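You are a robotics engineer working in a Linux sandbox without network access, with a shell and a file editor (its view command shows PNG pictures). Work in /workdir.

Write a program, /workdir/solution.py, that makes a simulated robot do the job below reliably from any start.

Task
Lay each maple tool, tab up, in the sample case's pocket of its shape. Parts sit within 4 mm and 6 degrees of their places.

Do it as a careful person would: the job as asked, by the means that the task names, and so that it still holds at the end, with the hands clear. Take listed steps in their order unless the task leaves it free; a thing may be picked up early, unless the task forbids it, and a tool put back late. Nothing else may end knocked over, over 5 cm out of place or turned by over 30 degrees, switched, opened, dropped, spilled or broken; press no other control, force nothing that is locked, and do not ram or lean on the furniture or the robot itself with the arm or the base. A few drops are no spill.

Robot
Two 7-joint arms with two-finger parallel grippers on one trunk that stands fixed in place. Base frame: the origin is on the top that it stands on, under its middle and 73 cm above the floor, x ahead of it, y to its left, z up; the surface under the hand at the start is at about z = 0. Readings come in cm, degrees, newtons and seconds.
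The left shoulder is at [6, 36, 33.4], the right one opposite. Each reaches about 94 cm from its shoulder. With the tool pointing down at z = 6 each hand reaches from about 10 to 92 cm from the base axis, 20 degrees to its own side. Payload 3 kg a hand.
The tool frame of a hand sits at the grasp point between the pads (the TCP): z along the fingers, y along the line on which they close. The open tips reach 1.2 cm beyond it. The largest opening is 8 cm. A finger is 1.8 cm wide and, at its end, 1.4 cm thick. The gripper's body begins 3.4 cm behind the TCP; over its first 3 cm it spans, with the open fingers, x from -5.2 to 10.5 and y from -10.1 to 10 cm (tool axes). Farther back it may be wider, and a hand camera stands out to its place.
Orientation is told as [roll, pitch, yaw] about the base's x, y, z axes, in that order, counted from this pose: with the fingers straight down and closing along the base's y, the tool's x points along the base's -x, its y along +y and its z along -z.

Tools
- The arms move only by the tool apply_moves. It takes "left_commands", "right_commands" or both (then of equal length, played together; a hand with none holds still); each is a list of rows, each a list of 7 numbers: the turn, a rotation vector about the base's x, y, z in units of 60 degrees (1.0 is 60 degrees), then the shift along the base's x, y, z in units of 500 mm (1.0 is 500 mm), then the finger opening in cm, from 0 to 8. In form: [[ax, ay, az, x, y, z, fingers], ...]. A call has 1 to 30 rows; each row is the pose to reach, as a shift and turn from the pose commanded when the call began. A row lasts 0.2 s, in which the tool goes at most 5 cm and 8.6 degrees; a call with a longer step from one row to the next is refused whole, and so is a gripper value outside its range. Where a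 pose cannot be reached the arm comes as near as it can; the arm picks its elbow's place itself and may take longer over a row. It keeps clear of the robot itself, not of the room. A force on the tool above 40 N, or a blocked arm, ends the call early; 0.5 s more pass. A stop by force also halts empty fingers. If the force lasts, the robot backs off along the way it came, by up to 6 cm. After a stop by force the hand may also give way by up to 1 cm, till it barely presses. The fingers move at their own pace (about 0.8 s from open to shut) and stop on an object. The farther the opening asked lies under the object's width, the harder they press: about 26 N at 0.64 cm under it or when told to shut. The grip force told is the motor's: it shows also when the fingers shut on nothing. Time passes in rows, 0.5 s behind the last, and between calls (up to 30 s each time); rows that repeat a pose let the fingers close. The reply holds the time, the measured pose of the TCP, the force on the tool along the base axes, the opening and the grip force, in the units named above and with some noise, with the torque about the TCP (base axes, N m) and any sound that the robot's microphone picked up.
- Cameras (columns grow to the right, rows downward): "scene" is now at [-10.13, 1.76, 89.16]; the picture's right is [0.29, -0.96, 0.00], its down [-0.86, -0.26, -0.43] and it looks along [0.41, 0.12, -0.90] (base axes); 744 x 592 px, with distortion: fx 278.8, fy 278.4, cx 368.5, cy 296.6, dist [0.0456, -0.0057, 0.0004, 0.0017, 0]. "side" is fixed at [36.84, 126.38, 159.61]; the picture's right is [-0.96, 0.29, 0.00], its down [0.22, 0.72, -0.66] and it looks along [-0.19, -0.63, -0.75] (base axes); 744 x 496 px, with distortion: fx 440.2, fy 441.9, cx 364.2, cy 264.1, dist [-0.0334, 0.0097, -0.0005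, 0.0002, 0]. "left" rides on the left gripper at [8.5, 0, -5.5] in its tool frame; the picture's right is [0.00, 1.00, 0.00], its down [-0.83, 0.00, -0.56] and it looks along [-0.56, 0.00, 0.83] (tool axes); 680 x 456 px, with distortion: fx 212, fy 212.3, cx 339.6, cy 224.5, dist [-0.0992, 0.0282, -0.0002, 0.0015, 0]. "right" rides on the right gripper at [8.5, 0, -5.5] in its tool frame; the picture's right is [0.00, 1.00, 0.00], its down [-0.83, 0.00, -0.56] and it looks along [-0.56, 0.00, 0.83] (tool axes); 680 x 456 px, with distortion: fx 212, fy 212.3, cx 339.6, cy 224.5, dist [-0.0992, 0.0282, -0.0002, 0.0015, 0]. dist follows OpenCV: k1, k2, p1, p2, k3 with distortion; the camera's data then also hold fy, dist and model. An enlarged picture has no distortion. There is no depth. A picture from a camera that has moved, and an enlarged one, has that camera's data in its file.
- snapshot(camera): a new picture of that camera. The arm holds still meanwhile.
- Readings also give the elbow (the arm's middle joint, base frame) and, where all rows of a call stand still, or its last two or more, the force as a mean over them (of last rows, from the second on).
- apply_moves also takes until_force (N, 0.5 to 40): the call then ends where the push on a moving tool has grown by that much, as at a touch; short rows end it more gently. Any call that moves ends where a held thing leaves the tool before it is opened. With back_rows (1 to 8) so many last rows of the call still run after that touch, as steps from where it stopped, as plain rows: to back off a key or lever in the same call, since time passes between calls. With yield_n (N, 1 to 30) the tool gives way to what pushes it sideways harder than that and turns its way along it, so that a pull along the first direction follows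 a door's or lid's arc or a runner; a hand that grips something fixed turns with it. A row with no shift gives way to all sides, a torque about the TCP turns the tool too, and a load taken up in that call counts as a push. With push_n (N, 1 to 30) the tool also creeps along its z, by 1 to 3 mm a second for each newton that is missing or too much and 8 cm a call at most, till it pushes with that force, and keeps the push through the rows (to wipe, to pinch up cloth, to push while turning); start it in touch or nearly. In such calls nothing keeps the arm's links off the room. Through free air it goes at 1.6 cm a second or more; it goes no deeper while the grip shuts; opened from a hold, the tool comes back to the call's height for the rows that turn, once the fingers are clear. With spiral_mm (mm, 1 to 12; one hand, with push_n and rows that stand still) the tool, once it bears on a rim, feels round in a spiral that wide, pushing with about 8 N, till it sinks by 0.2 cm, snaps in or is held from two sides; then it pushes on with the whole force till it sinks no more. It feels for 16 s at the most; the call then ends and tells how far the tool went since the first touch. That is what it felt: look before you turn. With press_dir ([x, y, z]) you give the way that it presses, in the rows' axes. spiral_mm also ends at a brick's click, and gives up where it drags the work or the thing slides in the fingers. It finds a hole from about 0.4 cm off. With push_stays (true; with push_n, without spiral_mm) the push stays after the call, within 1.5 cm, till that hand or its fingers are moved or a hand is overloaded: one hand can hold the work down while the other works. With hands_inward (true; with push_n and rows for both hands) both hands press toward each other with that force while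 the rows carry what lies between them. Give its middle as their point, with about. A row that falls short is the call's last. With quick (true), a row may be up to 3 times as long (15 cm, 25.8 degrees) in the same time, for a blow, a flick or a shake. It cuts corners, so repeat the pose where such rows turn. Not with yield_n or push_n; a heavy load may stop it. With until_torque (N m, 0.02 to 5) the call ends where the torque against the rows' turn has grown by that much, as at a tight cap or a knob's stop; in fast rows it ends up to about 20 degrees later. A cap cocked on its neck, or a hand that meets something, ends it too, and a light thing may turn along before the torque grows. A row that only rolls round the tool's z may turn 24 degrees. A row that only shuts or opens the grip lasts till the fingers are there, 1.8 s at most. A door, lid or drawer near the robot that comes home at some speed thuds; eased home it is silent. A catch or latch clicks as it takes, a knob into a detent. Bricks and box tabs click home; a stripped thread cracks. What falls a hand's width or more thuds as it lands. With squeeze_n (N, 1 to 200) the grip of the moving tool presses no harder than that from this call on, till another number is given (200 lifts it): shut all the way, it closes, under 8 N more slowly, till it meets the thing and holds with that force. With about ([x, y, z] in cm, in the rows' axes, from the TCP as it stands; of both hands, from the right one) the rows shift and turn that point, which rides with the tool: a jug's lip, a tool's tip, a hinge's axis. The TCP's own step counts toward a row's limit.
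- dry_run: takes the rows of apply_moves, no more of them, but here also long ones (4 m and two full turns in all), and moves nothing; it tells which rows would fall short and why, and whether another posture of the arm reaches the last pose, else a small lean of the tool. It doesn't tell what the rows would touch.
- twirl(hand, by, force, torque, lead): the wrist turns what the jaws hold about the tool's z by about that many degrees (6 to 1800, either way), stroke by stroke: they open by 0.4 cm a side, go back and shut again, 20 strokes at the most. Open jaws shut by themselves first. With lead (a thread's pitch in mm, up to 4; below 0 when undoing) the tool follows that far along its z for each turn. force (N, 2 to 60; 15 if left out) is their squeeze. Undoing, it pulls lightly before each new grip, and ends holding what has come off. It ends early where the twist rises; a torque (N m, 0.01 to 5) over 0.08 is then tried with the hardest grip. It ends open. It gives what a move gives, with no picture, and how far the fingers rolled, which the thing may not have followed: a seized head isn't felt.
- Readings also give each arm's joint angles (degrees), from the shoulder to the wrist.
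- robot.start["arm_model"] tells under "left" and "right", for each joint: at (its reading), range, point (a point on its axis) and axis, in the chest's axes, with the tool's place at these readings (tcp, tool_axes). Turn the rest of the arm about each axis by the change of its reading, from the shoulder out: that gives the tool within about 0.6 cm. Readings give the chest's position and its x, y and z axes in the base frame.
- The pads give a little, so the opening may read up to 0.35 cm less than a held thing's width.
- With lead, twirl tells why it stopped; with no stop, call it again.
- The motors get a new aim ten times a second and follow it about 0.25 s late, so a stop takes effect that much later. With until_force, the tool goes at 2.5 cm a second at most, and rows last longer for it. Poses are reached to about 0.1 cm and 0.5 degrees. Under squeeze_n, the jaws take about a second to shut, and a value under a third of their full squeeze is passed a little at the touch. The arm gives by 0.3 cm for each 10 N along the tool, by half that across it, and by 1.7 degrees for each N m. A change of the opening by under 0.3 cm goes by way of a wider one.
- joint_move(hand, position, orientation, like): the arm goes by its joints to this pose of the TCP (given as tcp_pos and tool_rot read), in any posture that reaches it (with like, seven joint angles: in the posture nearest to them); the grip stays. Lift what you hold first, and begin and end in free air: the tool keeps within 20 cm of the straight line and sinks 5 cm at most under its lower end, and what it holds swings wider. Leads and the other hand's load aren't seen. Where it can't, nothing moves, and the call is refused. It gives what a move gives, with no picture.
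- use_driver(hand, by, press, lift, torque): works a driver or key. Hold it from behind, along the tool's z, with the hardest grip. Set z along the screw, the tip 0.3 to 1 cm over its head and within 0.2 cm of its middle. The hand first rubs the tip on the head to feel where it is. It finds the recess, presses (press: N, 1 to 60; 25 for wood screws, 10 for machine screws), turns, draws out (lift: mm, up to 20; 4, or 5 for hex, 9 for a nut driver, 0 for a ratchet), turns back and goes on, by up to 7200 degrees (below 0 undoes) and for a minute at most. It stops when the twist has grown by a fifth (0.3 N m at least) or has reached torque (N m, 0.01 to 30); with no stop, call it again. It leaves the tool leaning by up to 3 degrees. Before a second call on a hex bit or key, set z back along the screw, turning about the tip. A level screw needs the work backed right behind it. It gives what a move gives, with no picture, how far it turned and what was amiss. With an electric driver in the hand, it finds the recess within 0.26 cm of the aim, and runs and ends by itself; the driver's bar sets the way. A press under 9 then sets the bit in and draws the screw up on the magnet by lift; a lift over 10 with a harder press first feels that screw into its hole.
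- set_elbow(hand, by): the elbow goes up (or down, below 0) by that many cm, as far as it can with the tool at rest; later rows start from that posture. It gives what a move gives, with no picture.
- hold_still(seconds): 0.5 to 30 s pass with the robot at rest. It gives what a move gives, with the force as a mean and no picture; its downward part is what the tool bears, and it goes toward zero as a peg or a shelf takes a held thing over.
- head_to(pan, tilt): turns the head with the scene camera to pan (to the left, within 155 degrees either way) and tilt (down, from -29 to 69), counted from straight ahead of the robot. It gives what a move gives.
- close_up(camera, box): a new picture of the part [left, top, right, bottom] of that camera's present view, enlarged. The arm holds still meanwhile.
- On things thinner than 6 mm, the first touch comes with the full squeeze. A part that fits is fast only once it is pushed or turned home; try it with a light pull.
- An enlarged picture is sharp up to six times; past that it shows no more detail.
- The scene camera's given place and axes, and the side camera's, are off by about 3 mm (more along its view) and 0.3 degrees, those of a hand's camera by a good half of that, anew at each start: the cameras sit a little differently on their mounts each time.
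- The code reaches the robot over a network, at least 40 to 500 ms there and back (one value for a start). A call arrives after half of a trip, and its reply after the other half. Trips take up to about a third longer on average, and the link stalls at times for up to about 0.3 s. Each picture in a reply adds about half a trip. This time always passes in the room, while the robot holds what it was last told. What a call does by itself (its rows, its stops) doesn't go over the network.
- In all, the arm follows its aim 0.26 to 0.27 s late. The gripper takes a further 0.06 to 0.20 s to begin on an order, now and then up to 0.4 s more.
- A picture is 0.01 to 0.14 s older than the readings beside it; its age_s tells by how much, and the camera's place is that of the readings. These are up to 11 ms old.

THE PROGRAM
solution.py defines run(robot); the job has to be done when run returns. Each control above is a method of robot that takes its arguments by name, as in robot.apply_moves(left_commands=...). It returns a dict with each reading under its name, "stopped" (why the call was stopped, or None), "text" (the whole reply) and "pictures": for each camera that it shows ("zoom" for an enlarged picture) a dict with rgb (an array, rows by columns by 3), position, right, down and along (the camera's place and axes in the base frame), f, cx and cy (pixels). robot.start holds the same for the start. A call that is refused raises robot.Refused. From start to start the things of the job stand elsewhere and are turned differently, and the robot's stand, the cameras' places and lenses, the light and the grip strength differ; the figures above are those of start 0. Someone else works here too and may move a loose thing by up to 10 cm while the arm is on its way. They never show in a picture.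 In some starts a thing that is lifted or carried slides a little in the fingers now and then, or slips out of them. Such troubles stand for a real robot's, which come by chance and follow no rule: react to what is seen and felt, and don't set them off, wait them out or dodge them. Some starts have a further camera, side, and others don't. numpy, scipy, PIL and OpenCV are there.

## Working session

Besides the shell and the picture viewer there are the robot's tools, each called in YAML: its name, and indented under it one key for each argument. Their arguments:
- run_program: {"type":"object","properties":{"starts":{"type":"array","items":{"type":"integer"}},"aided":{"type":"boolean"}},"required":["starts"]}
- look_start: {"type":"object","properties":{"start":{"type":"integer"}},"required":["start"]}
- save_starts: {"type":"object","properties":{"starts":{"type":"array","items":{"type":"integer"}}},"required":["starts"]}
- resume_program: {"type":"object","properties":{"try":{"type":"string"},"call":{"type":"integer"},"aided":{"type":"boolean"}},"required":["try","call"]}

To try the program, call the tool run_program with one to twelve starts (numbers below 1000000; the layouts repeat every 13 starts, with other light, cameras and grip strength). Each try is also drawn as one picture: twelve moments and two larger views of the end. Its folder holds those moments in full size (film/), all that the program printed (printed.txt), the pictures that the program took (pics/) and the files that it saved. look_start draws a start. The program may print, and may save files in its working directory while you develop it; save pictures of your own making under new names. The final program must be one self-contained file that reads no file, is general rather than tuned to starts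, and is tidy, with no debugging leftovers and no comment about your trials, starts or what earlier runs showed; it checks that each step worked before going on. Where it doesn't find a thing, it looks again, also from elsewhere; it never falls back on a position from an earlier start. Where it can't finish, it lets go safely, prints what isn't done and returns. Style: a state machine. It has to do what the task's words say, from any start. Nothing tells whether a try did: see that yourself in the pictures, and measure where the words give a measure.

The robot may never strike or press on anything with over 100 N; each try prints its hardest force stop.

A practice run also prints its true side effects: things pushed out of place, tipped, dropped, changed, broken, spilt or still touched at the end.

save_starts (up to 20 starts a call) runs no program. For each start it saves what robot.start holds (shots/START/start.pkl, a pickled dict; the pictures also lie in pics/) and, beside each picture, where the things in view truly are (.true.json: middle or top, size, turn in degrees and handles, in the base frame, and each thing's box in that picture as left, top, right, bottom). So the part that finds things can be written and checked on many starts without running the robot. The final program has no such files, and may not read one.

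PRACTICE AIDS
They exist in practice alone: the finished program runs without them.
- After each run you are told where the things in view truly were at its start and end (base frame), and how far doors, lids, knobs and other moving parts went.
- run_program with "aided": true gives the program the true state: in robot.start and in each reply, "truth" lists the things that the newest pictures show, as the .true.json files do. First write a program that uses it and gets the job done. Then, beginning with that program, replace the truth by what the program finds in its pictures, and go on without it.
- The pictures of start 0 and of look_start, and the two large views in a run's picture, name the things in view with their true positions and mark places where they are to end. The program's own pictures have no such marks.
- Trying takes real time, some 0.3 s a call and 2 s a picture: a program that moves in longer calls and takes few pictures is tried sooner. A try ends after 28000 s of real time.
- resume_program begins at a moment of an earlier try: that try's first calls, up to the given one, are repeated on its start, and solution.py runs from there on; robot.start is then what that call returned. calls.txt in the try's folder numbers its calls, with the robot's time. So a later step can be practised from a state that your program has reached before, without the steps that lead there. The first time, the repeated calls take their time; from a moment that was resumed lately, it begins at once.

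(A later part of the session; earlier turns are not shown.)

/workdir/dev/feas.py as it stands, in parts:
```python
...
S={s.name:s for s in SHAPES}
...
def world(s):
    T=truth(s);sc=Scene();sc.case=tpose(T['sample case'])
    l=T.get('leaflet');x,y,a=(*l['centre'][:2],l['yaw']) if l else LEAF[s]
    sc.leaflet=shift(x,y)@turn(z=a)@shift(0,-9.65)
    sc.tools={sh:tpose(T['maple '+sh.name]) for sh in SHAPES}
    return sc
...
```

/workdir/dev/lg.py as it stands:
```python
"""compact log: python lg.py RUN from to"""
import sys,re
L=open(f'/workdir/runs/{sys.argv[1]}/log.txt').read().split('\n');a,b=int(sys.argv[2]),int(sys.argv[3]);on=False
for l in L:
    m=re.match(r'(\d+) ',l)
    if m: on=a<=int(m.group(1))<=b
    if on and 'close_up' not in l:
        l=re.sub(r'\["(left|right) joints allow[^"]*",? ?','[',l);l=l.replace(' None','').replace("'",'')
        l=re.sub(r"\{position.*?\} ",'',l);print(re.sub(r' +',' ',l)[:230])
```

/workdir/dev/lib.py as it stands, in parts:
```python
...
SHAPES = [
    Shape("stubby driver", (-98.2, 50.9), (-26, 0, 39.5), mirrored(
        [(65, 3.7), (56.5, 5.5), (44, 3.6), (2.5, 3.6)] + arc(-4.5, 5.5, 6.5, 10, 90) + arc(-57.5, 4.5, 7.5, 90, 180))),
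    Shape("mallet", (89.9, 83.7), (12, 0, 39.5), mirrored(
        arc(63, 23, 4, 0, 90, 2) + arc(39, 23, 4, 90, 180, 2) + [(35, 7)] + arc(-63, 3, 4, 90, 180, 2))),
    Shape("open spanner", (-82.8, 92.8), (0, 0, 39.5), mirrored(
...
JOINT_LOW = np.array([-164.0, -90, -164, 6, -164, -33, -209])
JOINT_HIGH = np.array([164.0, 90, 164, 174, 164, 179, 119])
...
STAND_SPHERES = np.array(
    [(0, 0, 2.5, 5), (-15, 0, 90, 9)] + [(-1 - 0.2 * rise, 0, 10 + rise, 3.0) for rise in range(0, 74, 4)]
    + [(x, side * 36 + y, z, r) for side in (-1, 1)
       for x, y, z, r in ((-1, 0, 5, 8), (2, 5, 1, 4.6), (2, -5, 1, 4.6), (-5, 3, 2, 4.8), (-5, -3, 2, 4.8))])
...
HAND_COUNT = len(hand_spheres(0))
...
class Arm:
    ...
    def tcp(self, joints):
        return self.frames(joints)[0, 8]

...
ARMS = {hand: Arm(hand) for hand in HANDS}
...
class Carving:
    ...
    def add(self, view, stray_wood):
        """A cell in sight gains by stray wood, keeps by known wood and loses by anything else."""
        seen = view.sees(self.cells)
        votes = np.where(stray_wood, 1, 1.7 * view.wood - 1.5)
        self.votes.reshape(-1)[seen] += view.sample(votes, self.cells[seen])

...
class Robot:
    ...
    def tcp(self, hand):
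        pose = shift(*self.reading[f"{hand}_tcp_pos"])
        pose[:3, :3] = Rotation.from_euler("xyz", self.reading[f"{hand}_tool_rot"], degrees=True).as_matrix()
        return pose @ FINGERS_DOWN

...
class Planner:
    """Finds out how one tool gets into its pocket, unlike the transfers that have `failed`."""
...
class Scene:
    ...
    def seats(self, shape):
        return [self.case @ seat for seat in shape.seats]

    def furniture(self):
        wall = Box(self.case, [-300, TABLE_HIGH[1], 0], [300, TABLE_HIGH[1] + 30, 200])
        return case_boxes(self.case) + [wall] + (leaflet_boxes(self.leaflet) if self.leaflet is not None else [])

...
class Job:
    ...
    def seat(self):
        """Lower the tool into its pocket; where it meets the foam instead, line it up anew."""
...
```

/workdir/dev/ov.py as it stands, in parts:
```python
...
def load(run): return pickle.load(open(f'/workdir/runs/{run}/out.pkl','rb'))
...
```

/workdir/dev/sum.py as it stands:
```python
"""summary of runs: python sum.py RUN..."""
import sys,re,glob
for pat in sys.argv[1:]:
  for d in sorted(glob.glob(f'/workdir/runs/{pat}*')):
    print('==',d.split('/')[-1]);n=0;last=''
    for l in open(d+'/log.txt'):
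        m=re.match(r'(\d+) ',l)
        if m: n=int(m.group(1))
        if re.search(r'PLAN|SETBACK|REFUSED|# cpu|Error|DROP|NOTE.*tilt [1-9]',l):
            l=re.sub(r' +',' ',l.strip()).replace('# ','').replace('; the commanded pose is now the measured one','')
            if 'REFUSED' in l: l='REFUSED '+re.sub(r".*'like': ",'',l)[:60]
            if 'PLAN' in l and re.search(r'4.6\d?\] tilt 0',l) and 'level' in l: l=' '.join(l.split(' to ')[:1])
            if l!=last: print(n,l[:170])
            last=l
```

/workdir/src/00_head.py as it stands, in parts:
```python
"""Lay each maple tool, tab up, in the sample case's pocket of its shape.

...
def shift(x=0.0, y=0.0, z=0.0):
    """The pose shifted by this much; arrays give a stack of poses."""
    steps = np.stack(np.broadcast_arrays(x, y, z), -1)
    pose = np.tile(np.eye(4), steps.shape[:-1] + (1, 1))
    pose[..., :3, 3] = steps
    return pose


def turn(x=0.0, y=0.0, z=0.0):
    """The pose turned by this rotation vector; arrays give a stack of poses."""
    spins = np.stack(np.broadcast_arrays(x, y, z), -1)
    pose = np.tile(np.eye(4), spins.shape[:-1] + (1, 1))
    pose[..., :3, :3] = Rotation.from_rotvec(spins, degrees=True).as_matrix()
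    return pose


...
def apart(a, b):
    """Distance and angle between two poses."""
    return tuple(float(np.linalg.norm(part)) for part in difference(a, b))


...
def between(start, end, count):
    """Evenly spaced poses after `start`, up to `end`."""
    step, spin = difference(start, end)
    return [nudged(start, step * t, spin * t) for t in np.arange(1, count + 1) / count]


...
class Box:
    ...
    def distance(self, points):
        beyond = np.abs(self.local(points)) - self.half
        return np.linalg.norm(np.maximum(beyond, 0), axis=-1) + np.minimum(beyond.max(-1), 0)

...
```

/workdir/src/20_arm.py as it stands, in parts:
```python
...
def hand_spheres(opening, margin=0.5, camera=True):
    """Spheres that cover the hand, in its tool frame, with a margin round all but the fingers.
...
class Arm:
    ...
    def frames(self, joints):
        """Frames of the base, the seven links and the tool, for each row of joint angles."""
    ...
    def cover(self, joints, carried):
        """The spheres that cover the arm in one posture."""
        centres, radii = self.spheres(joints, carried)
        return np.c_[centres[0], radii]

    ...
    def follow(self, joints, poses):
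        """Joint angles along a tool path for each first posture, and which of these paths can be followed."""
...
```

```bash
cd /workdir/dev; export OMP_NUM_THREADS=1 OPENBLAS_NUM_THREADS=1; cat > y3.py <<'E'
from feas import *
import re,glob
res=[]
for f in glob.glob('/workdir/runs/02[46]*/log.txt')+glob.glob('/workdir/runs/01[2345]*/log.txt'):
    for l in open(f):
        m=re.match(r'\d+ [\d.]+ (joint_move|apply_moves) (\w+) .*-> (\[.*?\]) \[.*?\] (\[.*?\]) ([\d.]+)',l)
        if m:
            h,q=m.group(2),eval(m.group(4));C=ARMS[h].cover(np.array(q),hand_spheres(4));col=STAND_SPHERES[:21]
            D=np.linalg.norm(C[:,None,:3]-col[:,:3],axis=2)-C[:,3:]-col[:,3];i,j=np.unravel_index(D.argmin(),D.shape)
            res.append((float(D.min().round(1)),int(i),int(j),m.group(1)[0],C[i,:3].round().tolist(),f[14:25]))
res.sort();seen=set()
for r in res[:300]:
    if r[1:4] not in seen and r[0]<1.2: seen.add(r[1:4]);print(r)
for s,name in ((5,'dusting brush'),(10,'stubby driver')):
    sc=world(s);sh=S[name];rng=np.random.default_rng(0);p=sc.tools[sh]
    for o in SHAPES:
        if o is not sh: sc.tools[o]=sc.seats(o)[0]
    P=Planner(sc,sh,[],rng);print(name)
    for tag,picks in (('plain',P.picks(P.plain,p)),('plain rng',P.picks(P.plain*3,p,rng=rng))):
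        for (h,g),qs in picks.items():
            for q in qs[:3]: print(' ',tag,h,g.width,round(g.cost,1),q.round(),'wrist',ARMS[h].frames(q)[0,6,:3,3].round(),'elbow',ARMS[h].frames(q)[0,4,:3,3].round())
E
python y3.py | cut -c1-170 | head -50
```

```text
(-1.9, 20, 11, 'a', [-14.0, 4.0, 45.0], '015_start23')
(-1.5, 20, 10, 'a', [-14.0, 3.0, 42.0], '014_start23')
(0.0, 20, 10, 'j', [-16.0, 2.0, 41.0], '026_start36')
(0.2, 20, 11, 'j', [-16.0, 5.0, 44.0], '015_start23')
(0.5, 17, 12, 'a', [-2.0, 7.0, 50.0], '014_start18')
(0.5, 25, 5, 'a', [5.0, 2.0, 23.0], '014_start14')
(0.7, 25, 5, 'j', [6.0, 2.0, 23.0], '014_start14')
(0.7, 25, 6, 'a', [5.0, -2.0, 26.0], '014_start14')
(0.7, 66, 6, 'j', [-10.0, -2.0, 25.0], '015_start23')
(1.0, 25, 4, 'a', [5.0, 5.0, 18.0], '026_start35')
dusting brush
  plain right 0.8 5.9 [120.   3.  -2. 169. -19.  58.  -4.] wrist [ -5. -15.  28.] elbow [  1. -28.  65.]
  plain right 0.8 5.9 [ 97.   3.  21. 169. -20.  59.  -3.] wrist [ -5. -15.  28.] elbow [  2. -27.  65.]
  plain right 0.8 5.9 [155.   3. -36. 169. -17.  58.  -6.] wrist [ -5. -15.  28.] elbow [  0. -28.  65.]
  plain right 0.8 4.2 [119.   4.  -2. 169. -20.  56.  -3.] wrist [ -5. -15.  27.] elbow [  1. -27.  64.]
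  plain right 0.8 4.2 [ 98.   4.  19. 169. -22.  57.  -2.] wrist [ -5. -15.  27.] elbow [  2. -26.  64.]
  plain right 0.8 4.2 [154.   5. -35. 169. -16.  56.  -6.] wrist [ -5. -16.  27.] elbow [ -0. -28.  64.]
  plain rng left 0.8 5.9 [-29. -64. 132.  99. 160. -24. 104.] wrist [-16. -16.  20.] elbow [-18.  16.  42.]
  plain rng right 0.8 5.9 [ 45. -65. 108. 165.  51.  80. -60.] wrist [-12. -19.  25.] elbow [-21. -51.  44.]
  plain rng right 0.8 5.9 [120.   3.  -2. 169. -19.  58.  -4.] wrist [ -5. -15.  28.] elbow [  1. -28.  65.]
  plain rng right 0.8 5.9 [ 93.   3.  24. 169. -20.  59.  -3.] wrist [ -5. -15.  28.] elbow [  2. -27.  65.]
  plain rng right 0.8 4.2 [ 43. -62. 110. 165.  51.  77. -59.] wrist [-11. -19.  24.] elbow [-21. -50.  46.]
  plain rng right 0.8 4.2 [114.   4.   4. 169. -20.  57.  -3.] wrist [ -5. -15.  27.] elbow [  1. -27.  64.]
  plain rng right 0.8 4.2 [ 88.   5.  28. 169. -23.  57.  -1.] wrist [ -4. -15.  27.] elbow [  2. -26.  64.]
stubby driver
  plain left 3.95 8.9 [159.  50. -52. 117.  -1.  61. -53.] wrist [-13. -10.  25.] elbow [-17.  20.  50.]
  plain left 3.95 7.2 [159.  51. -52. 118.  -0.  60. -53.] wrist [-13. -10.  25.] elbow [-18.  20.  49.]
  plain left 3.95 8.1 [159.  46. -54. 122.   5.  53. -58.] wrist [-11.  -9.  27.] elbow [-16.  21.  52.]
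  plain left 3.95 6.3 [159.  47. -54. 123.   6.  52. -59.] wrist [-10.  -9.  26.] elbow [-16.  20.  51.]
  plain right 3.95 7.2 [136.   4.  -9. 169. -67.  52.  -8.] wrist [ -8. -17.  27.] elbow [ -1. -28.  64.]
  plain right 3.95 7.2 [160.   5. -32. 169. -65.  50.  -9.] wrist [ -8. -18.  27.] elbow [ -1. -29.  64.]
  plain right 3.95 8.9 [136.   2.  -7. 169. -64.  53. -10.] wrist [ -8. -18.  28.] elbow [ -0. -29.  65.]
  plain right 3.95 8.9 [160.   3. -31. 170. -64.  52. -10.] wrist [ -8. -18.  28.] elbow [ -0. -29.  65.]
  plain rng left 3.95 8.9 [153.  45. -46. 117.  -9.  62. -47.] wrist [-13. -11.  26.] elbow [-15.  19.  52.]
  plain rng left 3.95 8.9 [-10. -65. 116. 117.  19.  64. -67.] wrist [-15. -10.  24.] elbow [-22.  23.  43.]
  plain rng left 3.95 8.9 [-23. -49. 130. 117.  -3.  62. -51.] wrist [-13. -11.  25.] elbow [-17.  20.  50.]
  plain rng left 3.95 7.2 [154.  47. -47. 118.  -7.  61. -49.] wrist [-12. -11.  25.] elbow [-15.  19.  51.]
  plain rng left 3.95 7.2 [-20. -52. 127. 118.   2.  60. -55.] wrist [-13. -10.  24.] elbow [-18.  20.  49.]
  plain rng left 3.95 6.3 [157.  45. -52. 123.   3.  52. -56.] wrist [-10.  -9.  26.] elbow [-15.  20.  52.]
  plain rng left 3.95 6.3 [-17. -51. 122. 123.  13.  53. -63.] wrist [-11.  -9.  26.] elbow [-18.  21.  50.]
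  plain rng left 3.95 8.1 [-19. -47. 125. 122.   7.  54. -59.] wrist [-11.  -9.  27.] elbow [-17.  21.  51.]
  plain rng left 3.95 8.1 [159.  45. -53. 122.   4.  53. -57.] wrist [-11.  -9.  27.] elbow [-16.  21.  52.]
  plain rng left 3.95 8.1 [ -5. -72. 110. 120.  39.  63. -81.] wrist [-13.  -9.  25.] elbow [-24.  26.  40.]
  plain rng left 3.95 7.2 [-13. -51. 118. 126.  27.  49. -74.] wrist [-9. -8. 27.] elbow [-19.  23.  50.]
  plain rng right 3.95 7.2 [ 147.   22.   -5.  157.  127.  -29. -184.] wrist [-16. -18.  21.] elbow [-10. -25.  60.]
  plain rng right 3.95 7.2 [147.  22.  -5. 157. 127. -29.  -4.] wrist [-16. -18.  21.] elbow [-10. -25.  60.]
  plain rng right 3.95 7.2 [-17. -24. 157. 155. 139. -25. -18.] wrist [-16. -16.  22.] elbow [-12. -27.  59.]
  plain rng right 3.95 5.5 [155.  24. -14. 156. 130. -26.  -8.] wrist [-16. -18.  21.] elbow [-11. -26.  59.]
  plain rng right 3.95 7.2 [136.   4.  -9. 169. -67.  52.  -8.] wrist [ -8. -17.  27.] elbow [ -1. -28.  64.]
  plain rng right 3.95 7.2 [160.   5. -32. 169. -65.  50.  -9.] wrist [ -8. -18.  27.] elbow [ -1. -29.  64.]
```

```bash
cd /workdir/dev; python lg.py 026_start27 0 125 | grep "rim\|SETBACK" | cut -c1-140; python sum.py 026_start27 026_start35 | cut -c1-160 | grep -v "gcost [0-9.]* slant [0-9]*$"; grep -n "brush" ../runs/026_start35/log.txt | tail -9 | cut -c1-200
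```

```text
 # rim 1736 [ 32.47 -10.39 0.1 ] -90.09 mount [ 0. 0. 0. -0. -0. 0.] 0.93
 # rim 362 [ 55.1 -54.46 0. ] -92.4 mount [-0. 0. 0. -0. -0. 0.] 0.81
 # rim 1736 [32.47 -9.97 0. ] -89.74 mount [ 0.31 0.03 -0.16 -0.04 0.11 -0.32] 0.98
 # rim 1736 [ 32.47 -10.39 -0. ] -90.09 mount [ 0. 0. 0. -0. 0. 0.] 0.0
 # SETBACK calibrate the hands cameras do not see the case where the heads camera does
 # rim 1736 [ 32.47 -10.39 0.1 ] -90.09 mount [ 0. 0. 0. -0. -0. 0.] 0.93
 # rim 362 [ 55.1 -54.45 0. ] -92.4 mount [-0. 0. 0. -0. -0. 0.] 0.8
 # rim 1736 [ 32.49 -10. 0. ] -90.09 mount [ 0.29 0.08 -0.13 -0.05 0.09 0.01] 0.98
 # rim 1736 [ 32.5 -10.02 -0. ] -89.73 mount [ 0.01 -0.15 -0.22 -0.18 -0.07 -0.17] 0.99
 # rim 1736 [ 32.49 -10.01 0. ] -89.91 mount [ 0.26 0.03 -0.16 -0.07 0.19 -0.16] 0.98
 # rim 1736 [ 32.49 -10.01 0. ] -89.91 mount [ 0.03 -0.15 -0.21 -0.24 -0.13 -0.07] 0.99
 # rim 1736 [ 32.49 -10.01 0. ] -89.91 mount [-0.11 -0.01 0.69 -0.04 -0.12 -0.12] 1.0
 # rim 1736 [ 32.49 -10.01 0. ] -89.91 mount [ 0. 0. 0. -0. -0. 0.] 1.0
 # rim 362 [ 54.84 -53.26 -0. ] -92.45 mount [ 0. -0. -0. 0. 0. -0.] 1.0
== 026_start27
42 SETBACK calibrate the hands' cameras do not see the case where the head's camera does
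122 PLAN stubby driver right w 4.0 gcost 7.2 slant 50 to [ 7.83 -62.54 0. ] tilt 0 > 0 skew 0 [-45. 4. -2. 169. -16. 57. -3.] level cpu 1.1
157 PLAN mallet right w 0.8 gcost 1.7 slant 20 to [10.32 8.78 0. ] tilt 0 > 0 skew 0 [ 63. 28. 23. 130. -76. 14. 82.] level cpu 2.6
198 PLAN open spanner right w 0.8 gcost 4.2 slant 50 to [ 11.4 -62.48 0. ] tilt 0 > 0 skew 0 [-16. 6. 2. 165. 14. 58. 3.] level cpu 0.8
210 PLAN open spanner right w 0.8 gcost 5.9 slant 50 to [ 5.29 -65.37 0. ] tilt 0 > 0 skew 0 [-27. 3. 0. 168. 1. 59. 0.] level cpu 0.5
397 PLAN dusting brush right w 2.1 gcost 17.5 slant 8 to [ 42.1 -51.52 0. ] tilt 0 > 0 skew 52 [ 112. -73. -108. 124. -73. 65. -130.] JOINTS cpu 78.7
437 PLAN dusting brush right w 2.1 gcost 16.1 slant 8 to [ 39.43 -57.52 0. ] tilt 0 > 0 skew 53 [ -71. 80. 77. 124. -78. 74. -129.] JOINTS cpu 77.6
471 PLAN dusting brush right w 2.1 gcost 18.2 slant 8 to [ 39.08 -63.51 0. ] tilt 0 > 0 skew 53 [ -71. 84. 76. 124. -82. 75. -128.] JOINTS cpu 88.2
501 PLAN pocket level left w 0.8 gcost 10.9 slant 58 to [34.58 27.23 0. ] tilt 0 > 0 skew 24 [-9. 57. 39. 96. 34. 50. 55.] level cpu 85.7
520 PLAN dusting brush right w 2.1 gcost 17.7 slant 8 to [ 40.31 -45.72 0. ] tilt 0 > 0 skew 52 [ 112. -74. -108. 124. -74. 65. -130.] JOINTS cpu 77.9
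549 PLAN dusting brush right w 1.9 gcost 11.6 slant 14 to [ 43.78 -41.26 0. ] tilt 0 > 0 skew 23 [-58. 51. 56. 130. -51. 37. 115.] JOINTS cpu 76.3
636 SETBACK seat the dusting brush does not go into its pocket
637 PLAN dusting brush right w 0.8 gcost 2.5 slant 30 to [ 41.84 -50.09 0. ] tilt 0 > 0 skew 0 [ 23. -5. 24. 159. -24. 50. -25.] level cpu 0.6
742 SETBACK seat the pocket level does not go into its pocket
743 PLAN pocket level left w 0.8 gcost 1.7 slant 20 to [41.59 33.7 0. ] tilt 0 > 0 skew 0 [ 64. 19. 9. 134. 20. 9. -38.] level cpu 1.0
795 SETBACK seat the pocket level does not go into its pocket
796 PLAN pocket level left w 0.8 gcost 0.0 slant 0 to [44.12 34.07 0. ] tilt 0 > 0 skew 0 [ 45. 25. 27. 121. -18. 38. -5.] level cpu 1.2
900 cpu 567.826803551
== 026_start35
130 PLAN open spanner right w 4.0 gcost 7.2 slant 50 to [ 42.87 -54.47 0. ] tilt 0 > 0 skew 0 [ 14. 9. 1. 160. 6. 61. 2.] level cpu 0.4
330 PLAN pocket level left w 3.0 gcost 13.4 slant 59 to [38.42 47.77 0. ] tilt 0 > 0 skew 8 [ 143. -72. -122. 100. -6. 64. 57.] level cpu 80.1
367 PLAN angle key right w 1.0 gcost 6.6 slant 22 to [ 35.66 -40.56 0. ] tilt 0 > 0 skew 0 [-40. 28. 47. 154. 0. -3. -68.] level cpu 25.2
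438 cpu 145.586328749
559:   # fit dusting brush view 83 SINK ag 0.97 seen 0.64 moved [ 0.   -0.   -0.02 -0.   -0.    0.  ] err [ 0.04 -0.16  0.01 -0.3   0.09 -0.  ] tilt 0
560:   # fit dusting brush view 83  ag 0.96 seen 0.65 moved [ 0.02  0.01 -0.   -0.   -0.    0.36] err [ 0.06 -0.16  0.03 -0.3   0.09  0.36] tilt 0
563:   # fit dusting brush view 84 SINK ag 0.96 seen 0.65 moved [ 0.   -0.   -0.02 -0.   -0.   -0.  ] err [ 0.09 -0.1   0.02  0.3  -0.   -0.11] tilt 0
564:   # fit dusting brush view 84  ag 0.96 seen 0.64 moved [ 0.01 -0.02 -0.   -0.    0.    0.08] err [ 0.1  -0.12  0.04  0.3  -0.   -0.02] tilt 0
567:   # STATE release dusting brush
571:   # fit dusting brush view 85  ag 0.97 seen 0.59 moved [-0.04  0.41 -0.    0.    0.   -0.09] err [-0.04  0.22  0.02 -0.   -0.   -0.05] tilt 0
572:   # STATE choose dusting brush
579:   # fit dusting brush view 87  ag 0.98 seen 0.54 moved [ 0.    0.19  0.   -0.   -0.    0.2 ] err [ 0.    0.    0.02 -0.   -0.    0.25] tilt 0
783:   # fit dusting brush view 110  ag 0.99 seen 0.55 moved [-0.04  0.19  0.   -0.    0.   -0.34] err [-0.04  0.01  0.02 -0.   -0.   -0.3 ] tilt 0
```

```bash
cd /workdir/dev; python lg.py 026_start27 10 42 | grep -v "joint_move" | cut -c1-120 | tail -12; python lg.py 026_start27 405 425 | grep "fit" | cut -c1-170;  python lg.py 026_start27 590 618 | grep -v "rows: 1,\|joint_move" | sed -E 's/\{rows: ([0-9]+).*\} ->/\1/; s/ \[(-?[0-9.]+, ){6}-?[0-9.]+\]//' | cut -c1-170; cat ov.py | head -12
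```

```text
18 snapshot left {} -> 
21 snapshot left {} -> 
25 snapshot left {} -> 
35 snapshot right {} -> 
38 snapshot right {} -> 
40 snapshot right {} -> 
42 snapshot right {} -> 
 # rim 1736 [32.47 -9.97 0. ] -89.74 mount [ 0.31 0.03 -0.16 -0.04 0.11 -0.32] 0.98
 # rim 1736 [ 32.47 -10.39 -0. ] -90.09 mount [ 0. 0. 0. -0. 0. 0.] 0.0
 # SETBACK calibrate the hands cameras do not see the case where the heads camera does
 # STATE recover 
 # STATE clear_view 
 # fit dusting brush view 106 ag 0.46 seen 0.81 moved [ 0.04 0.05 -0. 0. -0. 0.87] err [-0.06 0.08 -0. 0. 0. 0.98] tilt 0
590 1180.5 apply_moves right 2 [47.73, -39.75, 5.89] [-2.6, 14.2, 16.4] 2.62 [0.3, 0.3, 0.8] []
 # fit dusting brush view 132 ag 0.98 seen 1.00 moved [-0.12 -0.01 -0. -0. 0. -0.01] err [-0.05 -0.07 -0. -0. 0. 0.28] tilt 0
 # STATE grasp dusting brush
dry right {rows: 22, last:} every row is in reach
597 1191.1 apply_moves right 5 [41.41, -42.12, 3.31] [-0.1, 30.0, -159.8] 2.62 [-0.4, -0.3, 0.1] []
598 1192.6 apply_moves right 2 [41.4, -42.12, 3.33] [-0.1, 30.0, -159.8] 0.75 [-0.8, -0.8, -0.7] []
 # fit dusting brush view 133 SINK ag 0.98 seen 0.87 moved [ 0. -0. -0.26 -0. -0. -0. ] err [-0.05 -0.07 -0.26 -0. -0. 0.28] tilt 0
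 # fit dusting brush view 133 ag 0.95 seen 0.85 moved [ 0.04 0. -0. 0. 0. -0.11] err [-0.01 -0.06 -0. -0. 0. 0.17] tilt 0
600 1194.5 apply_moves right 4 [41.39, -42.11, 7.35] [0.4, 29.8, -159.5] 0.75 [-0.4, 1.1, 0.3] []
 # STATE carry dusting brush
601 1198.7 apply_moves right 17 [38.19, -35.9, 12.84] [0.0, 30.1, -103.9] 0.75 [-0.5, 0.2, -0.5] []
602 1202.6 apply_moves right 16 [33.97, -31.12, 12.99] [-0.3, 29.9, -44.3] 0.75 [0.9, -0.6, 0.0] []
 # drift [-0.1 0. 0.4 -0.1 -0.2 0. 0.3] elbow 0.1
603 1206.9 apply_moves right 18 [32.12, -24.51, 12.94] [0.3, 30.1, 23.0] 0.75 [0.3, -0.4, 0.7] []
604 1211.2 apply_moves right 18 [30.19, -18.17, 13.02] [0.0, 30.2, 90.2] 0.75 [-0.8, -0.4, 0.1] []
 # drift [ 0.1 -0.4 -0.1 0.4 -0. 0. -0.1] elbow 0.2
 # STATE seat dusting brush
 # fit dusting brush view 134 SINK ag 0.99 seen 0.82 moved [ 0. -0. -0.18 -0. -0. 0. ] err [-0.03 0.08 -0.18 -0.2 0.09 0.12] tilt 0
 # fit dusting brush view 134 ag 0.97 seen 0.80 moved [ 0.01 0.02 -0. 0. -0. 0.03] err [-0.02 0.11 -0. -0.2 0.09 0.15] tilt 0
606 1213.6 apply_moves right 5 [30.39, -17.95, 9.89] [0.0, 29.6, 90.1] 0.74 [-0.9, 0.6, -0.4] []
 # fit dusting brush view 135 SINK ag 0.98 seen 0.85 moved [-0. -0. -0.03 -0. -0. 0. ] err [-0.03 0.06 0.01 0.4 0.09 0.05] tilt 0
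 # fit dusting brush view 135 ag 0.96 seen 0.85 moved [-0. -0.03 -0. 0. -0. 0.08] err [-0.03 0.03 0.04 0.4 0.09 0.13] tilt 0
612 1219.3 apply_moves right 11 [30.29, -18.0, 9.13] [0.0, 30.1, 90.1] 0.74 [-0.1, -0.5, -0.5] stopped in 
 # fit dusting brush view 136 SINK ag 0.98 seen 0.86 moved [ 0. -0. -0.04 -0. -0. 0. ] err [-0.04 0.11 -0. -0. 0. -0.32] tilt 0
 # fit dusting brush view 136 ag 0.97 seen 0.86 moved [ 0.01 -0.03 -0. 0. -0. 0.14] err [-0.04 0.07 -0. -0. 0. -0.19] tilt 0
615 1222.5 apply_moves right 11 [30.34, -17.95, 9.07] [0.0, 29.8, 89.8] 0.74 [0.3, 0.0, -0.9] stopped in ro
 # fit dusting brush view 137 SINK ag 0.96 seen 0.86 moved [-0. -0. 0.09 -0. 0. -0. ] err [ 0.05 -0.02 0.16 -0.2 -0.17 0.11] tilt 1
 # fit dusting brush view 137 ag 0.95 seen 0.87 moved [-0. -0.03 -0. 0. -0. -0.02] err [ 0.04 -0.05 0.16 -0.2 -0.17 0.09] tilt 1
"""overlay: python ov.py RUN idx..."""
import sys,pickle
from lib import *
from cam import sheet
S={s.name:s for s in SHAPES}
np.set_printoptions(precision=2,suppress=True,linewidth=170)
def load(run): return pickle.load(open(f'/workdir/runs/{run}/out.pkl','rb'))
def pic(o):
    p=dict(o['pic']);p['rgb']=cv2.imdecode(p['jpg'],1);return p
def mkview(o,boxes=()): return View(pic(o),o['carrier'],o['mount'],boxes,o['spheres'])
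def tpose(t): return shift(*t['centre'][:2],t['foot_top_z'][0] if t.get('tilt',0)<2 else t['centre'][2]-1.75)@turn(z=t['yaw'])
def draw(im,v,sh,pose,col=(0,255,0),alle=False):
```

```bash
cd /workdir/dev; export OMP_NUM_THREADS=1 OPENBLAS_NUM_THREADS=1; cat > y4.py <<'E'
from ov import *
O=load('026_start27')
for i,o in enumerate(O):
    if o['tag']=='seat' and o['shape'] in('dusting brush','pocket level'):
        t=o['truth']['maple '+o['shape']];c=o['truth']['sample case'];seat=shift(*c['centre'][:2])@turn(z=c['yaw'])@S[o['shape']].seats[0]
        print(i,o['call'],o['shape'][:6],np.subtract(t['centre'],seat[:3,3]+[0,0,1.75]),t['yaw'],t.get('tilt'),'est',o['fits'][-1][2][:3,3]-seat[:3,3],'case',c['centre'][:2],c['yaw'])
print([(i,o['tag'],o['hand']) for i,o in enumerate(O[:12])])
E
python y4.py | cut -c1-150; python ov.py 026_start27 7 8 106 136
```

```text
134 605 dustin [-0.18 -0.3   5.13] -90.0 0 est [-0.2  -0.19  5.08] case [32.6, -10.0] -90.0
135 607 dustin [0.02 0.   1.93] -90.0 0 est [-0.01  0.03  1.92] case [32.6, -10.0] -90.0
136 614 dustin [-0.08 -0.1   1.83] -90.0 0 est [-0.12 -0.03  1.78] case [32.6, -10.0] -90.0
137 617 dustin [-0.18  0.    1.93] -90.0 1 est [-0.14 -0.05  1.94] case [32.6, -10.0] -90.0
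138 622 dustin [-0.08 -0.2   1.93] -90.0 3 est [-0.05 -0.2   2.2 ] case [32.6, -10.0] -90.0
139 628 dustin [-0.08  0.1   1.43] -90.0 3 est [-0.05  0.13  1.63] case [32.6, -10.0] -90.0
140 632 dustin [ 0.02 -0.1   1.73] -90.0 4 est [ 0.04 -0.05  2.11] case [32.6, -10.0] -90.0
148 661 dustin [0.02 0.1  5.23] -90.0 0 est [0.04 0.17 5.2 ] case [32.6, -10.0] -90.0
149 663 dustin [-0.18 -0.1   1.93] -90.0 0 est [-0.13  0.05  1.96] case [32.6, -10.0] -90.0
150 668 dustin [-0.18  0.    1.83] -90.0 0 est [-0.13  0.02  1.79] case [32.6, -10.0] -90.0
151 673 dustin [-0.28 -0.2   1.83] -90.0 0 est [-0.17 -0.11  1.79] case [32.6, -10.0] -90.0
152 680 dustin [-0.18 -0.2   1.93] -89.0 0 est [-0.11 -0.14  1.88] case [32.6, -10.0] -90.0
153 687 dustin [-0.28  0.1   1.93] -90.0 1 est [-0.16  0.18  1.81] case [32.6, -10.0] -90.0
157 708 pocket [-0.1   0.09  5.43] -90.0 0 est [-0.03 -0.11  5.37] case [32.6, -10.0] -90.0
158 710 pocket [-0.1   0.19  1.93] -90.0 0 est [-0.11  0.04  1.91] case [32.6, -10.0] -90.0
159 717 pocket [-0.3   0.09  1.73] -90.0 0 est [-0.23 -0.08  1.76] case [32.6, -10.0] -90.0
160 723 pocket [-0.2   0.19  1.83] -91.0 1 est [-0.21 -0.01  1.8 ] case [32.6, -10.0] -90.0
161 728 pocket [-0.2   0.29  1.93] -90.0 0 est [-0.17  0.11  1.83] case [32.6, -10.0] -90.0
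162 734 pocket [-0.1   0.09  1.93] -90.0 1 est [-0.09 -0.16  1.78] case [32.6, -10.0] -90.0
163 738 pocket [-0.3   0.29  1.93] -90.0 1 est [-0.33  0.04  1.8 ] case [32.6, -10.0] -90.0
171 767 pocket [0.1  0.09 5.23] 90.0 0 est [ 0.07 -0.02  5.23] case [32.6, -10.0] -90.0
172 769 pocket [-0.1   0.09  1.83] 89.0 0 est [-0.04 -0.05  1.79] case [32.6, -10.0] -90.0
173 773 pocket [-0.1  -0.01  1.83] 90.0 1 est [-0.07 -0.09  1.76] case [32.6, -10.0] -90.0
174 779 pocket [-0.1   0.09  1.83] 90.0 1 est [-0.08 -0.07  1.81] case [32.6, -10.0] -90.0
175 783 pocket [-0.1  -0.01  1.93] 90.0 0 est [-0.11 -0.1   1.79] case [32.6, -10.0] -90.0
176 788 pocket [-0.1   0.29  1.93] 90.0 0 est [-0.04  0.18  1.86] case [32.6, -10.0] -90.0
177 792 pocket [0.1  0.19 1.93] 90.0 0 est [0.11 0.04 1.8 ] case [32.6, -10.0] -90.0
185 822 pocket [-0.3   0.09  5.03] 90.0 0 est [-0.32  0.12  5.03] case [32.6, -10.0] -90.0
186 824 pocket [-0.   -0.11  1.93] 90.0 0 est [0.01 0.02 1.88] case [32.6, -10.0] -90.0
[(0, 'find_case', 'scene'), (1, 'find_case', 'scene'), (2, 'find_case', 'scene'), (3, 'calibrate', 'left'), (4, 'calibrate', 'left'), (5, 'calibrate',
```

View /workdir/v/a.png

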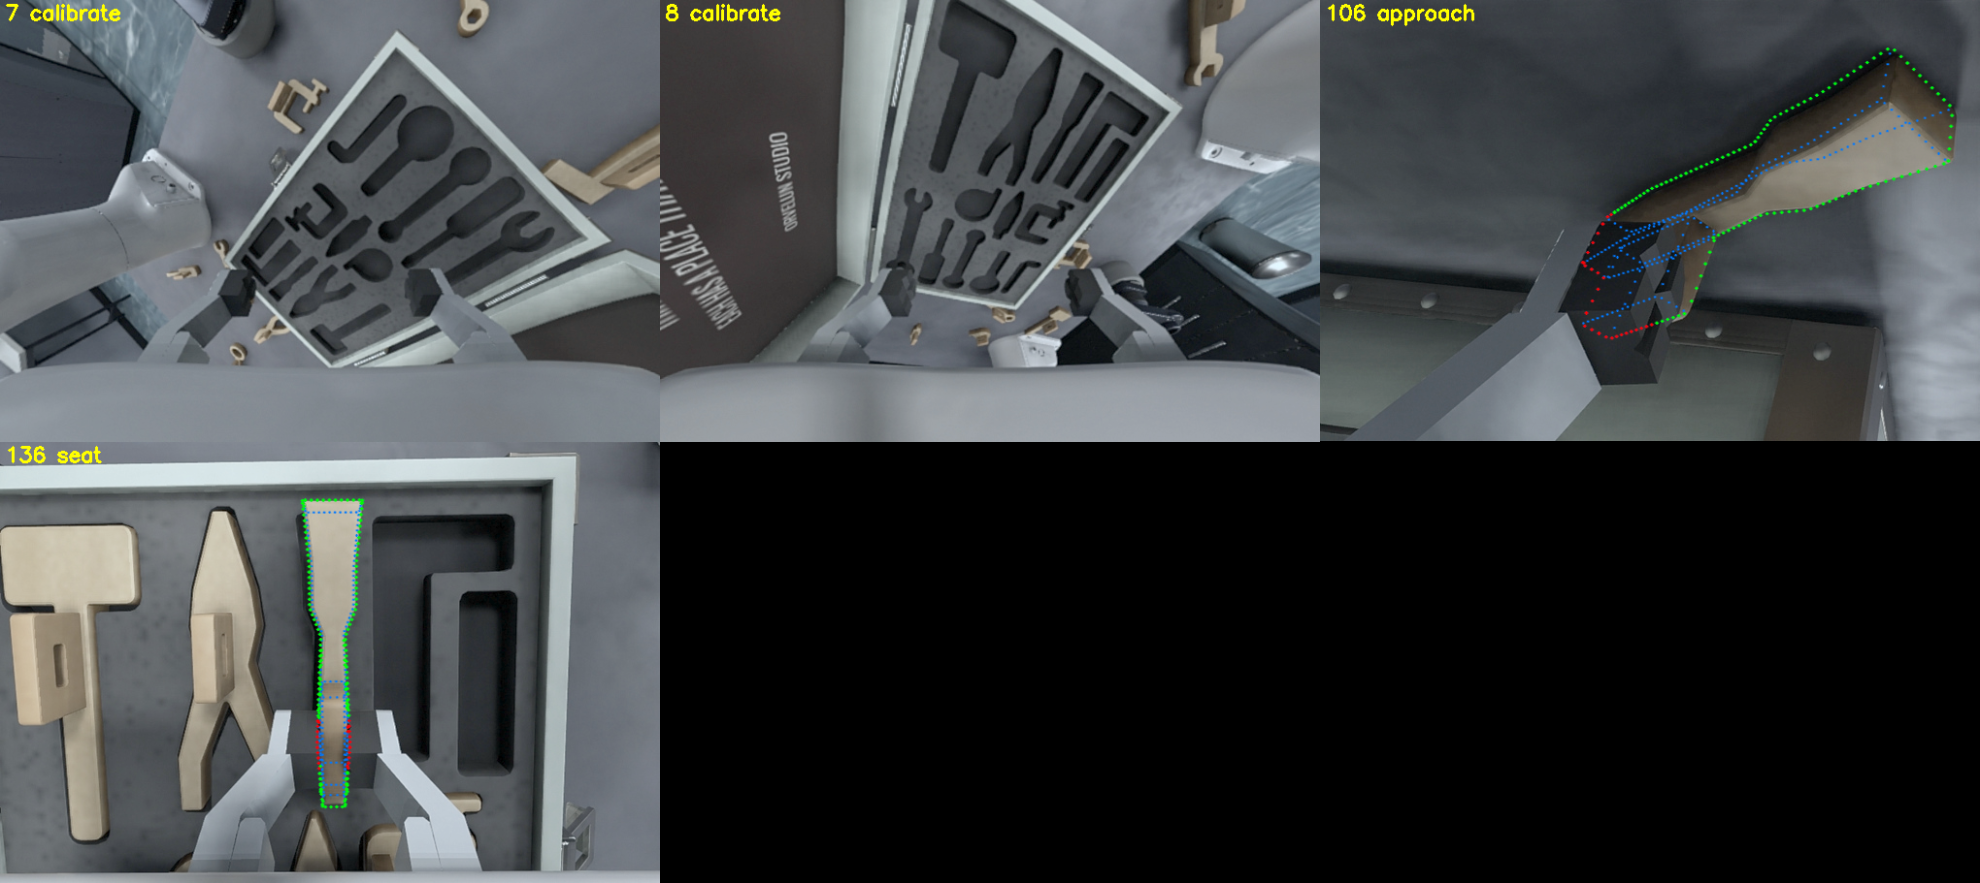

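```bash
cd /workdir/dev; export OMP_NUM_THREADS=1 OPENBLAS_NUM_THREADS=1; cat > y5.py <<'E'
from ov import *
O=load('026_start27');last=None
for i,o in enumerate(O):
    c=o['truth'].get('sample case');k=c and (c['centre'],c['yaw'])
    if k!=last: print(i,o['call'],o['tag'],o['shape'],k)
    last=k
print(O[7]['case'][:3,3].round(4).tolist(),repr(O[7]['case'][2,3]))
E
python y5.py; python lg.py 026_start27 501 580 | grep "apply_moves\|rim 1736\|PLAN" | sed -E 's/\{rows: ([0-9]+).*\} ->/\1/; s/ \[(-?[0-9.]+, ){6}-?[0-9.]+\]//; s/apply_moves//' | cut -c1-130
```

```text
0 8 find_case None ([32.5, -10.0, 3.2], -90.0)
130 568 grasp dusting brush ([32.6, -10.0, 3.2], -90.0)
[32.469, -10.3884, 0.0995] np.float64(0.09952928727324675)
 # PLAN pocket level left w 0.8 gcost 10.9 slant 58 to [34.58 27.23 0. ] tilt 0 > 0 skew 24 [-9. 57. 39. 96. 34. 50. 55.] level cp
502 986.4  left 2 [14.21, 82.82, 39.98] [0.0, 0.1, 79.8] 3.05 [-1.0, 0.7, -0.8] []
510 997.9  left 1 [59.63, -2.09, 5.23] [0.0, 58.4, 64.4] 3.05 [0.0, -0.2, 0.0] []
511 999.5  left 4 [59.52, -2.64, 3.54] [0.1, 58.4, 63.9] 3.05 [0.0, -0.7, 0.0] []
512 1001.2  left 2 [59.53, -2.62, 3.54] [0.0, 58.4, 63.8] 0.73 [0.0, -0.2, 0.1] []
514 1002.9  left 3 [59.93, -1.75, 6.35] [0.5, 57.9, 64.3] 0.72 [-0.1, -1.2, 0.4] []
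515 1007.3  left 18 [54.23, 19.94, 7.57] [0.7, 58.6, 44.8] 0.72 [-0.8, 0.2, 0.5] []
516 1011.6  left 18 [36.09, 27.68, 7.48] [-0.6, 58.3, 10.7] 0.72 [0.1, -0.1, -0.6] []
517 1016.8  left 22 [36.72, 27.58, 3.54] [0.3, 58.3, 13.4] 0.72 [-0.1, -0.6, 0.8] stopped in row
518 1018.1  left 2 [36.72, 27.58, 3.54] [0.3, 58.3, 13.4] 1.72 [-0.5, 0.7, 0.9] []
519 1019.6  left 4 [36.63, 27.66, 7.55] [0.3, 58.2, 13.4] 1.72 [-0.6, 0.4, -0.1] []
 # PLAN dusting brush right w 2.1 gcost 17.7 slant 8 to [ 40.31 -45.72 0. ] tilt 0 > 0 skew 52 [ 112. -74. -108. 124. -74. 65. -13
521 1051.2  right 2 [14.28, -82.79, 40.01] [-0.1, 0.0, -80.0] 7.26 [-0.8, -0.1, -0.3] []
 # PLAN dusting brush right w 1.9 gcost 11.6 slant 14 to [ 43.78 -41.26 0. ] tilt 0 > 0 skew 23 [-58. 51. 56. 130. -51. 37. 115.] 
550 1123.2  right 2 [48.32, -41.64, 8.96] [52.0, 8.1, -30.0] 4.53 [0.6, -0.9, -0.3] []
565 1143.1  right 1 [55.19, -28.47, 3.13] [-2.3, 14.7, -77.7] 4.53 [0.7, -0.9, 0.3] []
566 1144.5  right 3 [55.22, -28.57, 1.96] [-2.3, 14.0, -77.4] 4.53 [-1.0, -0.2, 1.9] [the ri
567 1146.0  right 2 [55.22, -28.39, 1.93] [-2.3, 14.2, -77.2] 1.84 [0.7, 1.6, 0.6] [the right forearm leant on somethi
569 1147.5  right 2 [55.25, -28.5, 3.92] [-2.3, 14.2, -77.2] 1.84 [0.8, -0.2, 0.4] []
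```

```bash
cd /workdir; grep -E "^56[4-9] " runs/026_start27/log.txt | cut -c1-420; grep -h -o "the \(left\|right\) [a-z ]* \(leant\|touched\|bumped\|hit\)[^'\"]*" runs/0*/log.txt | sort | uniq -c; grep -l "leant" runs/0*/log.txt; cd dev; cat > y6.py <<'E'
from feas import *
sc=world(1);sc.leaflet=shift(54.84,-53.26)@turn(z=-92.45)
import re
for l in open('/workdir/runs/026_start27/log.txt'):
    m=re.match(r'(56[4-9]) [\d.]+ (joint_move|apply_moves) (\w+) .*-> (\[.*?\]) \[.*?\] (\[.*?\]) ([\d.]+)',l)
    if m:
        C=ARMS['right'].cover(np.array(eval(m.group(5))),hand_spheres(float(m.group(6))));link=np.r_[ARMS['right'].sphere_link,np.full(HAND_COUNT,8)]
        D=np.array([b.distance(C[:,:3])-C[:,3] for b in sc.furniture()]);o=np.argsort(D,axis=None)[:4]
        print(m.group(1),[(round(float(D.flat[k]),2),'box',int(k//len(C)),'L',int(link[k%len(C)]),int(k%len(C)),C[k%len(C),:3].round().tolist()) for k in o])
E
python y6.py
```

```text
564 None close_up right {'box': [116, 66, 529, 342]} -> None None None None None  
565 1143.1 apply_moves right {'rows': 1, 'last': [0.13, -0.08, 2.46, -0.1, 0.12, -0.85, 4.53]} -> [55.19, -28.47, 3.13] [-2.3, 14.7, -77.7] [-54.1, 48.5, 52.6, 129.9, -46.5, 34.0, 110.0] 4.53 [0.7, -0.9, 0.3]  ["right joints allow a turn about the tool's z of: [70.0, -330.0]"]
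566 1144.5 apply_moves right {'rows': 3, 'last': [-0.39, 0.0, 0.21, -0.03, 0.03, -1.2, 4.53], 'until_force': 6.0} -> [55.22, -28.57, 1.96] [-2.3, 14.0, -77.4] [-48.7, 45.9, 47.3, 129.8, -42.0, 30.4, 106.9] 4.53 [-1.0, -0.2, 1.9]  ["right joints allow a turn about the tool's z of: [80.0, -330.0]", 'the right forearm leant on something, up to 18 N']
567 1146.0 apply_moves right {'rows': 2, 'last': [0.0, 0.0, 0.0, 0.0, 0.0, 0.0, 0.0]} -> [55.22, -28.39, 1.93] [-2.3, 14.2, -77.2] [-48.6, 46.0, 47.3, 129.8, -42.0, 30.3, 106.8] 1.84 [0.7, 1.6, 0.6]  ["right joints allow a turn about the tool's z of: [80.0, -330.0]", 'the right forearm leant on something, up to 15 N']
568 None close_up right {'box': [90, 0, 667, 387]} -> None None None None None  
569 1147.5 apply_moves right {'rows': 2, 'last': [0.09, 0.11, -0.29, 0.04, -0.13, 2.04, 0.0]} -> [55.25, -28.5, 3.92] [-2.3, 14.2, -77.2] [-49.1, 42.2, 48.7, 131.2, -36.5, 30.8, 103.6] 1.84 [0.8, -0.2, 0.4]  ["right joints allow a turn about the tool's z of: [70.0, -330.0]"]
      1 the right forearm leant on something, up to 15 N
      1 the right forearm leant on something, up to 18 N
runs/026_start27/log.txt
565 [(-0.58, 'box', 6, 'L', 8, 66, [54.0, -21.0, 12.0]), (-0.1, 'box', 6, 'L', 8, 53, [54.0, -31.0, 10.0]), (0.01, 'box', 6, 'L', 8, 52, [51.0, -31.0, 10.0]), (0.07, 'box', 6, 'L', 8, 36, [52.0, -31.0, 8.0])]
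566 [(-0.55, 'box', 6, 'L', 5, 25, [46.0, -31.0, 24.0]), (-0.48, 'box', 9, 'L', 8, 62, [57.0, -33.0, 6.0]), (-0.29, 'box', 6, 'L', 8, 66, [54.0, -21.0, 10.0]), (-0.06, 'box', 9, 'L', 8, 54, [58.0, -30.0, 9.0])]
567 [(-0.6, 'box', 6, 'L', 5, 25, [46.0, -31.0, 24.0]), (-0.49, 'box', 9, 'L', 8, 62, [57.0, -33.0, 6.0]), (-0.33, 'box', 6, 'L', 8, 66, [54.0, -21.0, 10.0]), (-0.04, 'box', 6, 'L', 8, 52, [51.0, -31.0, 9.0])]
569 [(-0.74, 'box', 6, 'L', 5, 25, [46.0, -31.0, 26.0]), (-0.68, 'box', 6, 'L', 8, 66, [54.0, -21.0, 12.0]), (-0.15, 'box', 6, 'L', 8, 53, [54.0, -31.0, 11.0]), (0.01, 'box', 6, 'L', 8, 52, [51.0, -31.0, 11.0])]
```

```bash
cd /workdir/dev; export OMP_NUM_THREADS=1 OPENBLAS_NUM_THREADS=1; cat > y7.py <<'E'
from feas import *
import re,glob
R=[]
for f in glob.glob('/workdir/runs/02[46]*/log.txt')+glob.glob('/workdir/runs/015*/log.txt'):
    last={}
    for l in open(f):
        m=re.match(r'(\d+) [\d.]+ (joint_move|apply_moves) (\w+) (.*)-> (\[.*?\]) \[.*?\] (\[.*?\]) ([\d.]+)',l)
        if m:
            h,q=m.group(3),np.array(eval(m.group(6)));a=ARMS[h]
            if m.group(2)=='apply_moves' and h in last:
                q0=last[h];d,ang=apart(a.tcp(q0),a.tcp(q))
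                if .8<d<6 and ang<5:
                    p=a.follow(q0,between(a.tcp(q0),a.tcp(q),3))[0][0,-1];F=a.frames([p,q]);e=np.linalg.norm(F[0,4,:3,3]-F[1,4,:3,3])
                    sp=np.minimum(q0-JOINT_LOW,JOINT_HIGH-q0);R.append((sp.min(),sp.argmin(),np.abs(q-p).max(),e,d,f[14:25],m.group(1),q0,q-p))
            last[h]=q
for j in range(7):
  row=[]
  for lo,hi in((0,5),(5,10),(10,15),(15,20),(20,30),(30,200)):
    x=np.array([r[3] for r in R if r[1]==j and lo<=r[0]<hi]);row.append(f'{len(x)}:{np.median(x):.2f}/{x.max():.2f}' if len(x) else '-')
  print(j+1,*[s.ljust(16) for s in row])
for r in sorted([r for r in R if r[0]>15],key=lambda r:-r[3])[:6]: print(round(r[3],1),round(r[4],1),r[5],r[6],r[7].round(),r[8].round())
E
python y7.py
```

```text
1 -                3:1.39/2.72      1:1.41/1.41      3:0.32/1.44      -                -               
2 -                -                4:0.01/0.02      12:0.01/0.06     49:0.04/0.36     64:0.03/0.29    
3 -                -                -                -                1:0.21/0.21      4:0.15/0.23     
4 9:0.07/0.70      82:0.01/0.56     198:0.01/0.70    147:0.02/0.63    195:0.03/0.53    278:0.03/0.51   
5 -                -                -                2:0.03/0.04      1:0.04/0.04      5:0.10/0.18     
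6 1:0.82/0.82      -                3:0.01/0.21      5:0.00/0.01      2:0.02/0.02      10:0.05/0.31    
7 2:0.92/0.98      5:1.77/2.27      20:0.07/1.19     19:0.06/0.38     52:0.04/0.62     33:0.06/0.34    
1.4 3.9 026_start36 108 [148.  49. -40. 115.  -9.  58. -44.] [-3. -2.  3. -0. -3.  1.  2.]
0.6 1.6 026_start38 223 [ 67.   6. -20. 156.  77.  16.  64.] [ 6.  0. -6. -0.  1.  1. -0.]
0.6 2.3 026_start31 306 [ -10.    8.    4.  158.   -2.   33. -180.] [ 4. -0. -4.  0.  2. -0. -2.]
0.6 2.3 024_start8/ 651 [ 60.   6.  -7. 150.   9.  35.  98.] [-6. -0.  6.  0. -2. -0.  1.]
0.5 3.3 015_start14 264 [ 61.   6.  -8. 147.   2.  27. -39.] [ 4.  0. -4. -0.  2.  0. -2.]
0.5 3.1 015_start23 229 [ -6.  -1.  41. 159. -44.  64. -20.] [-5.  1.  5. -0. -1.  1.  1.]
```

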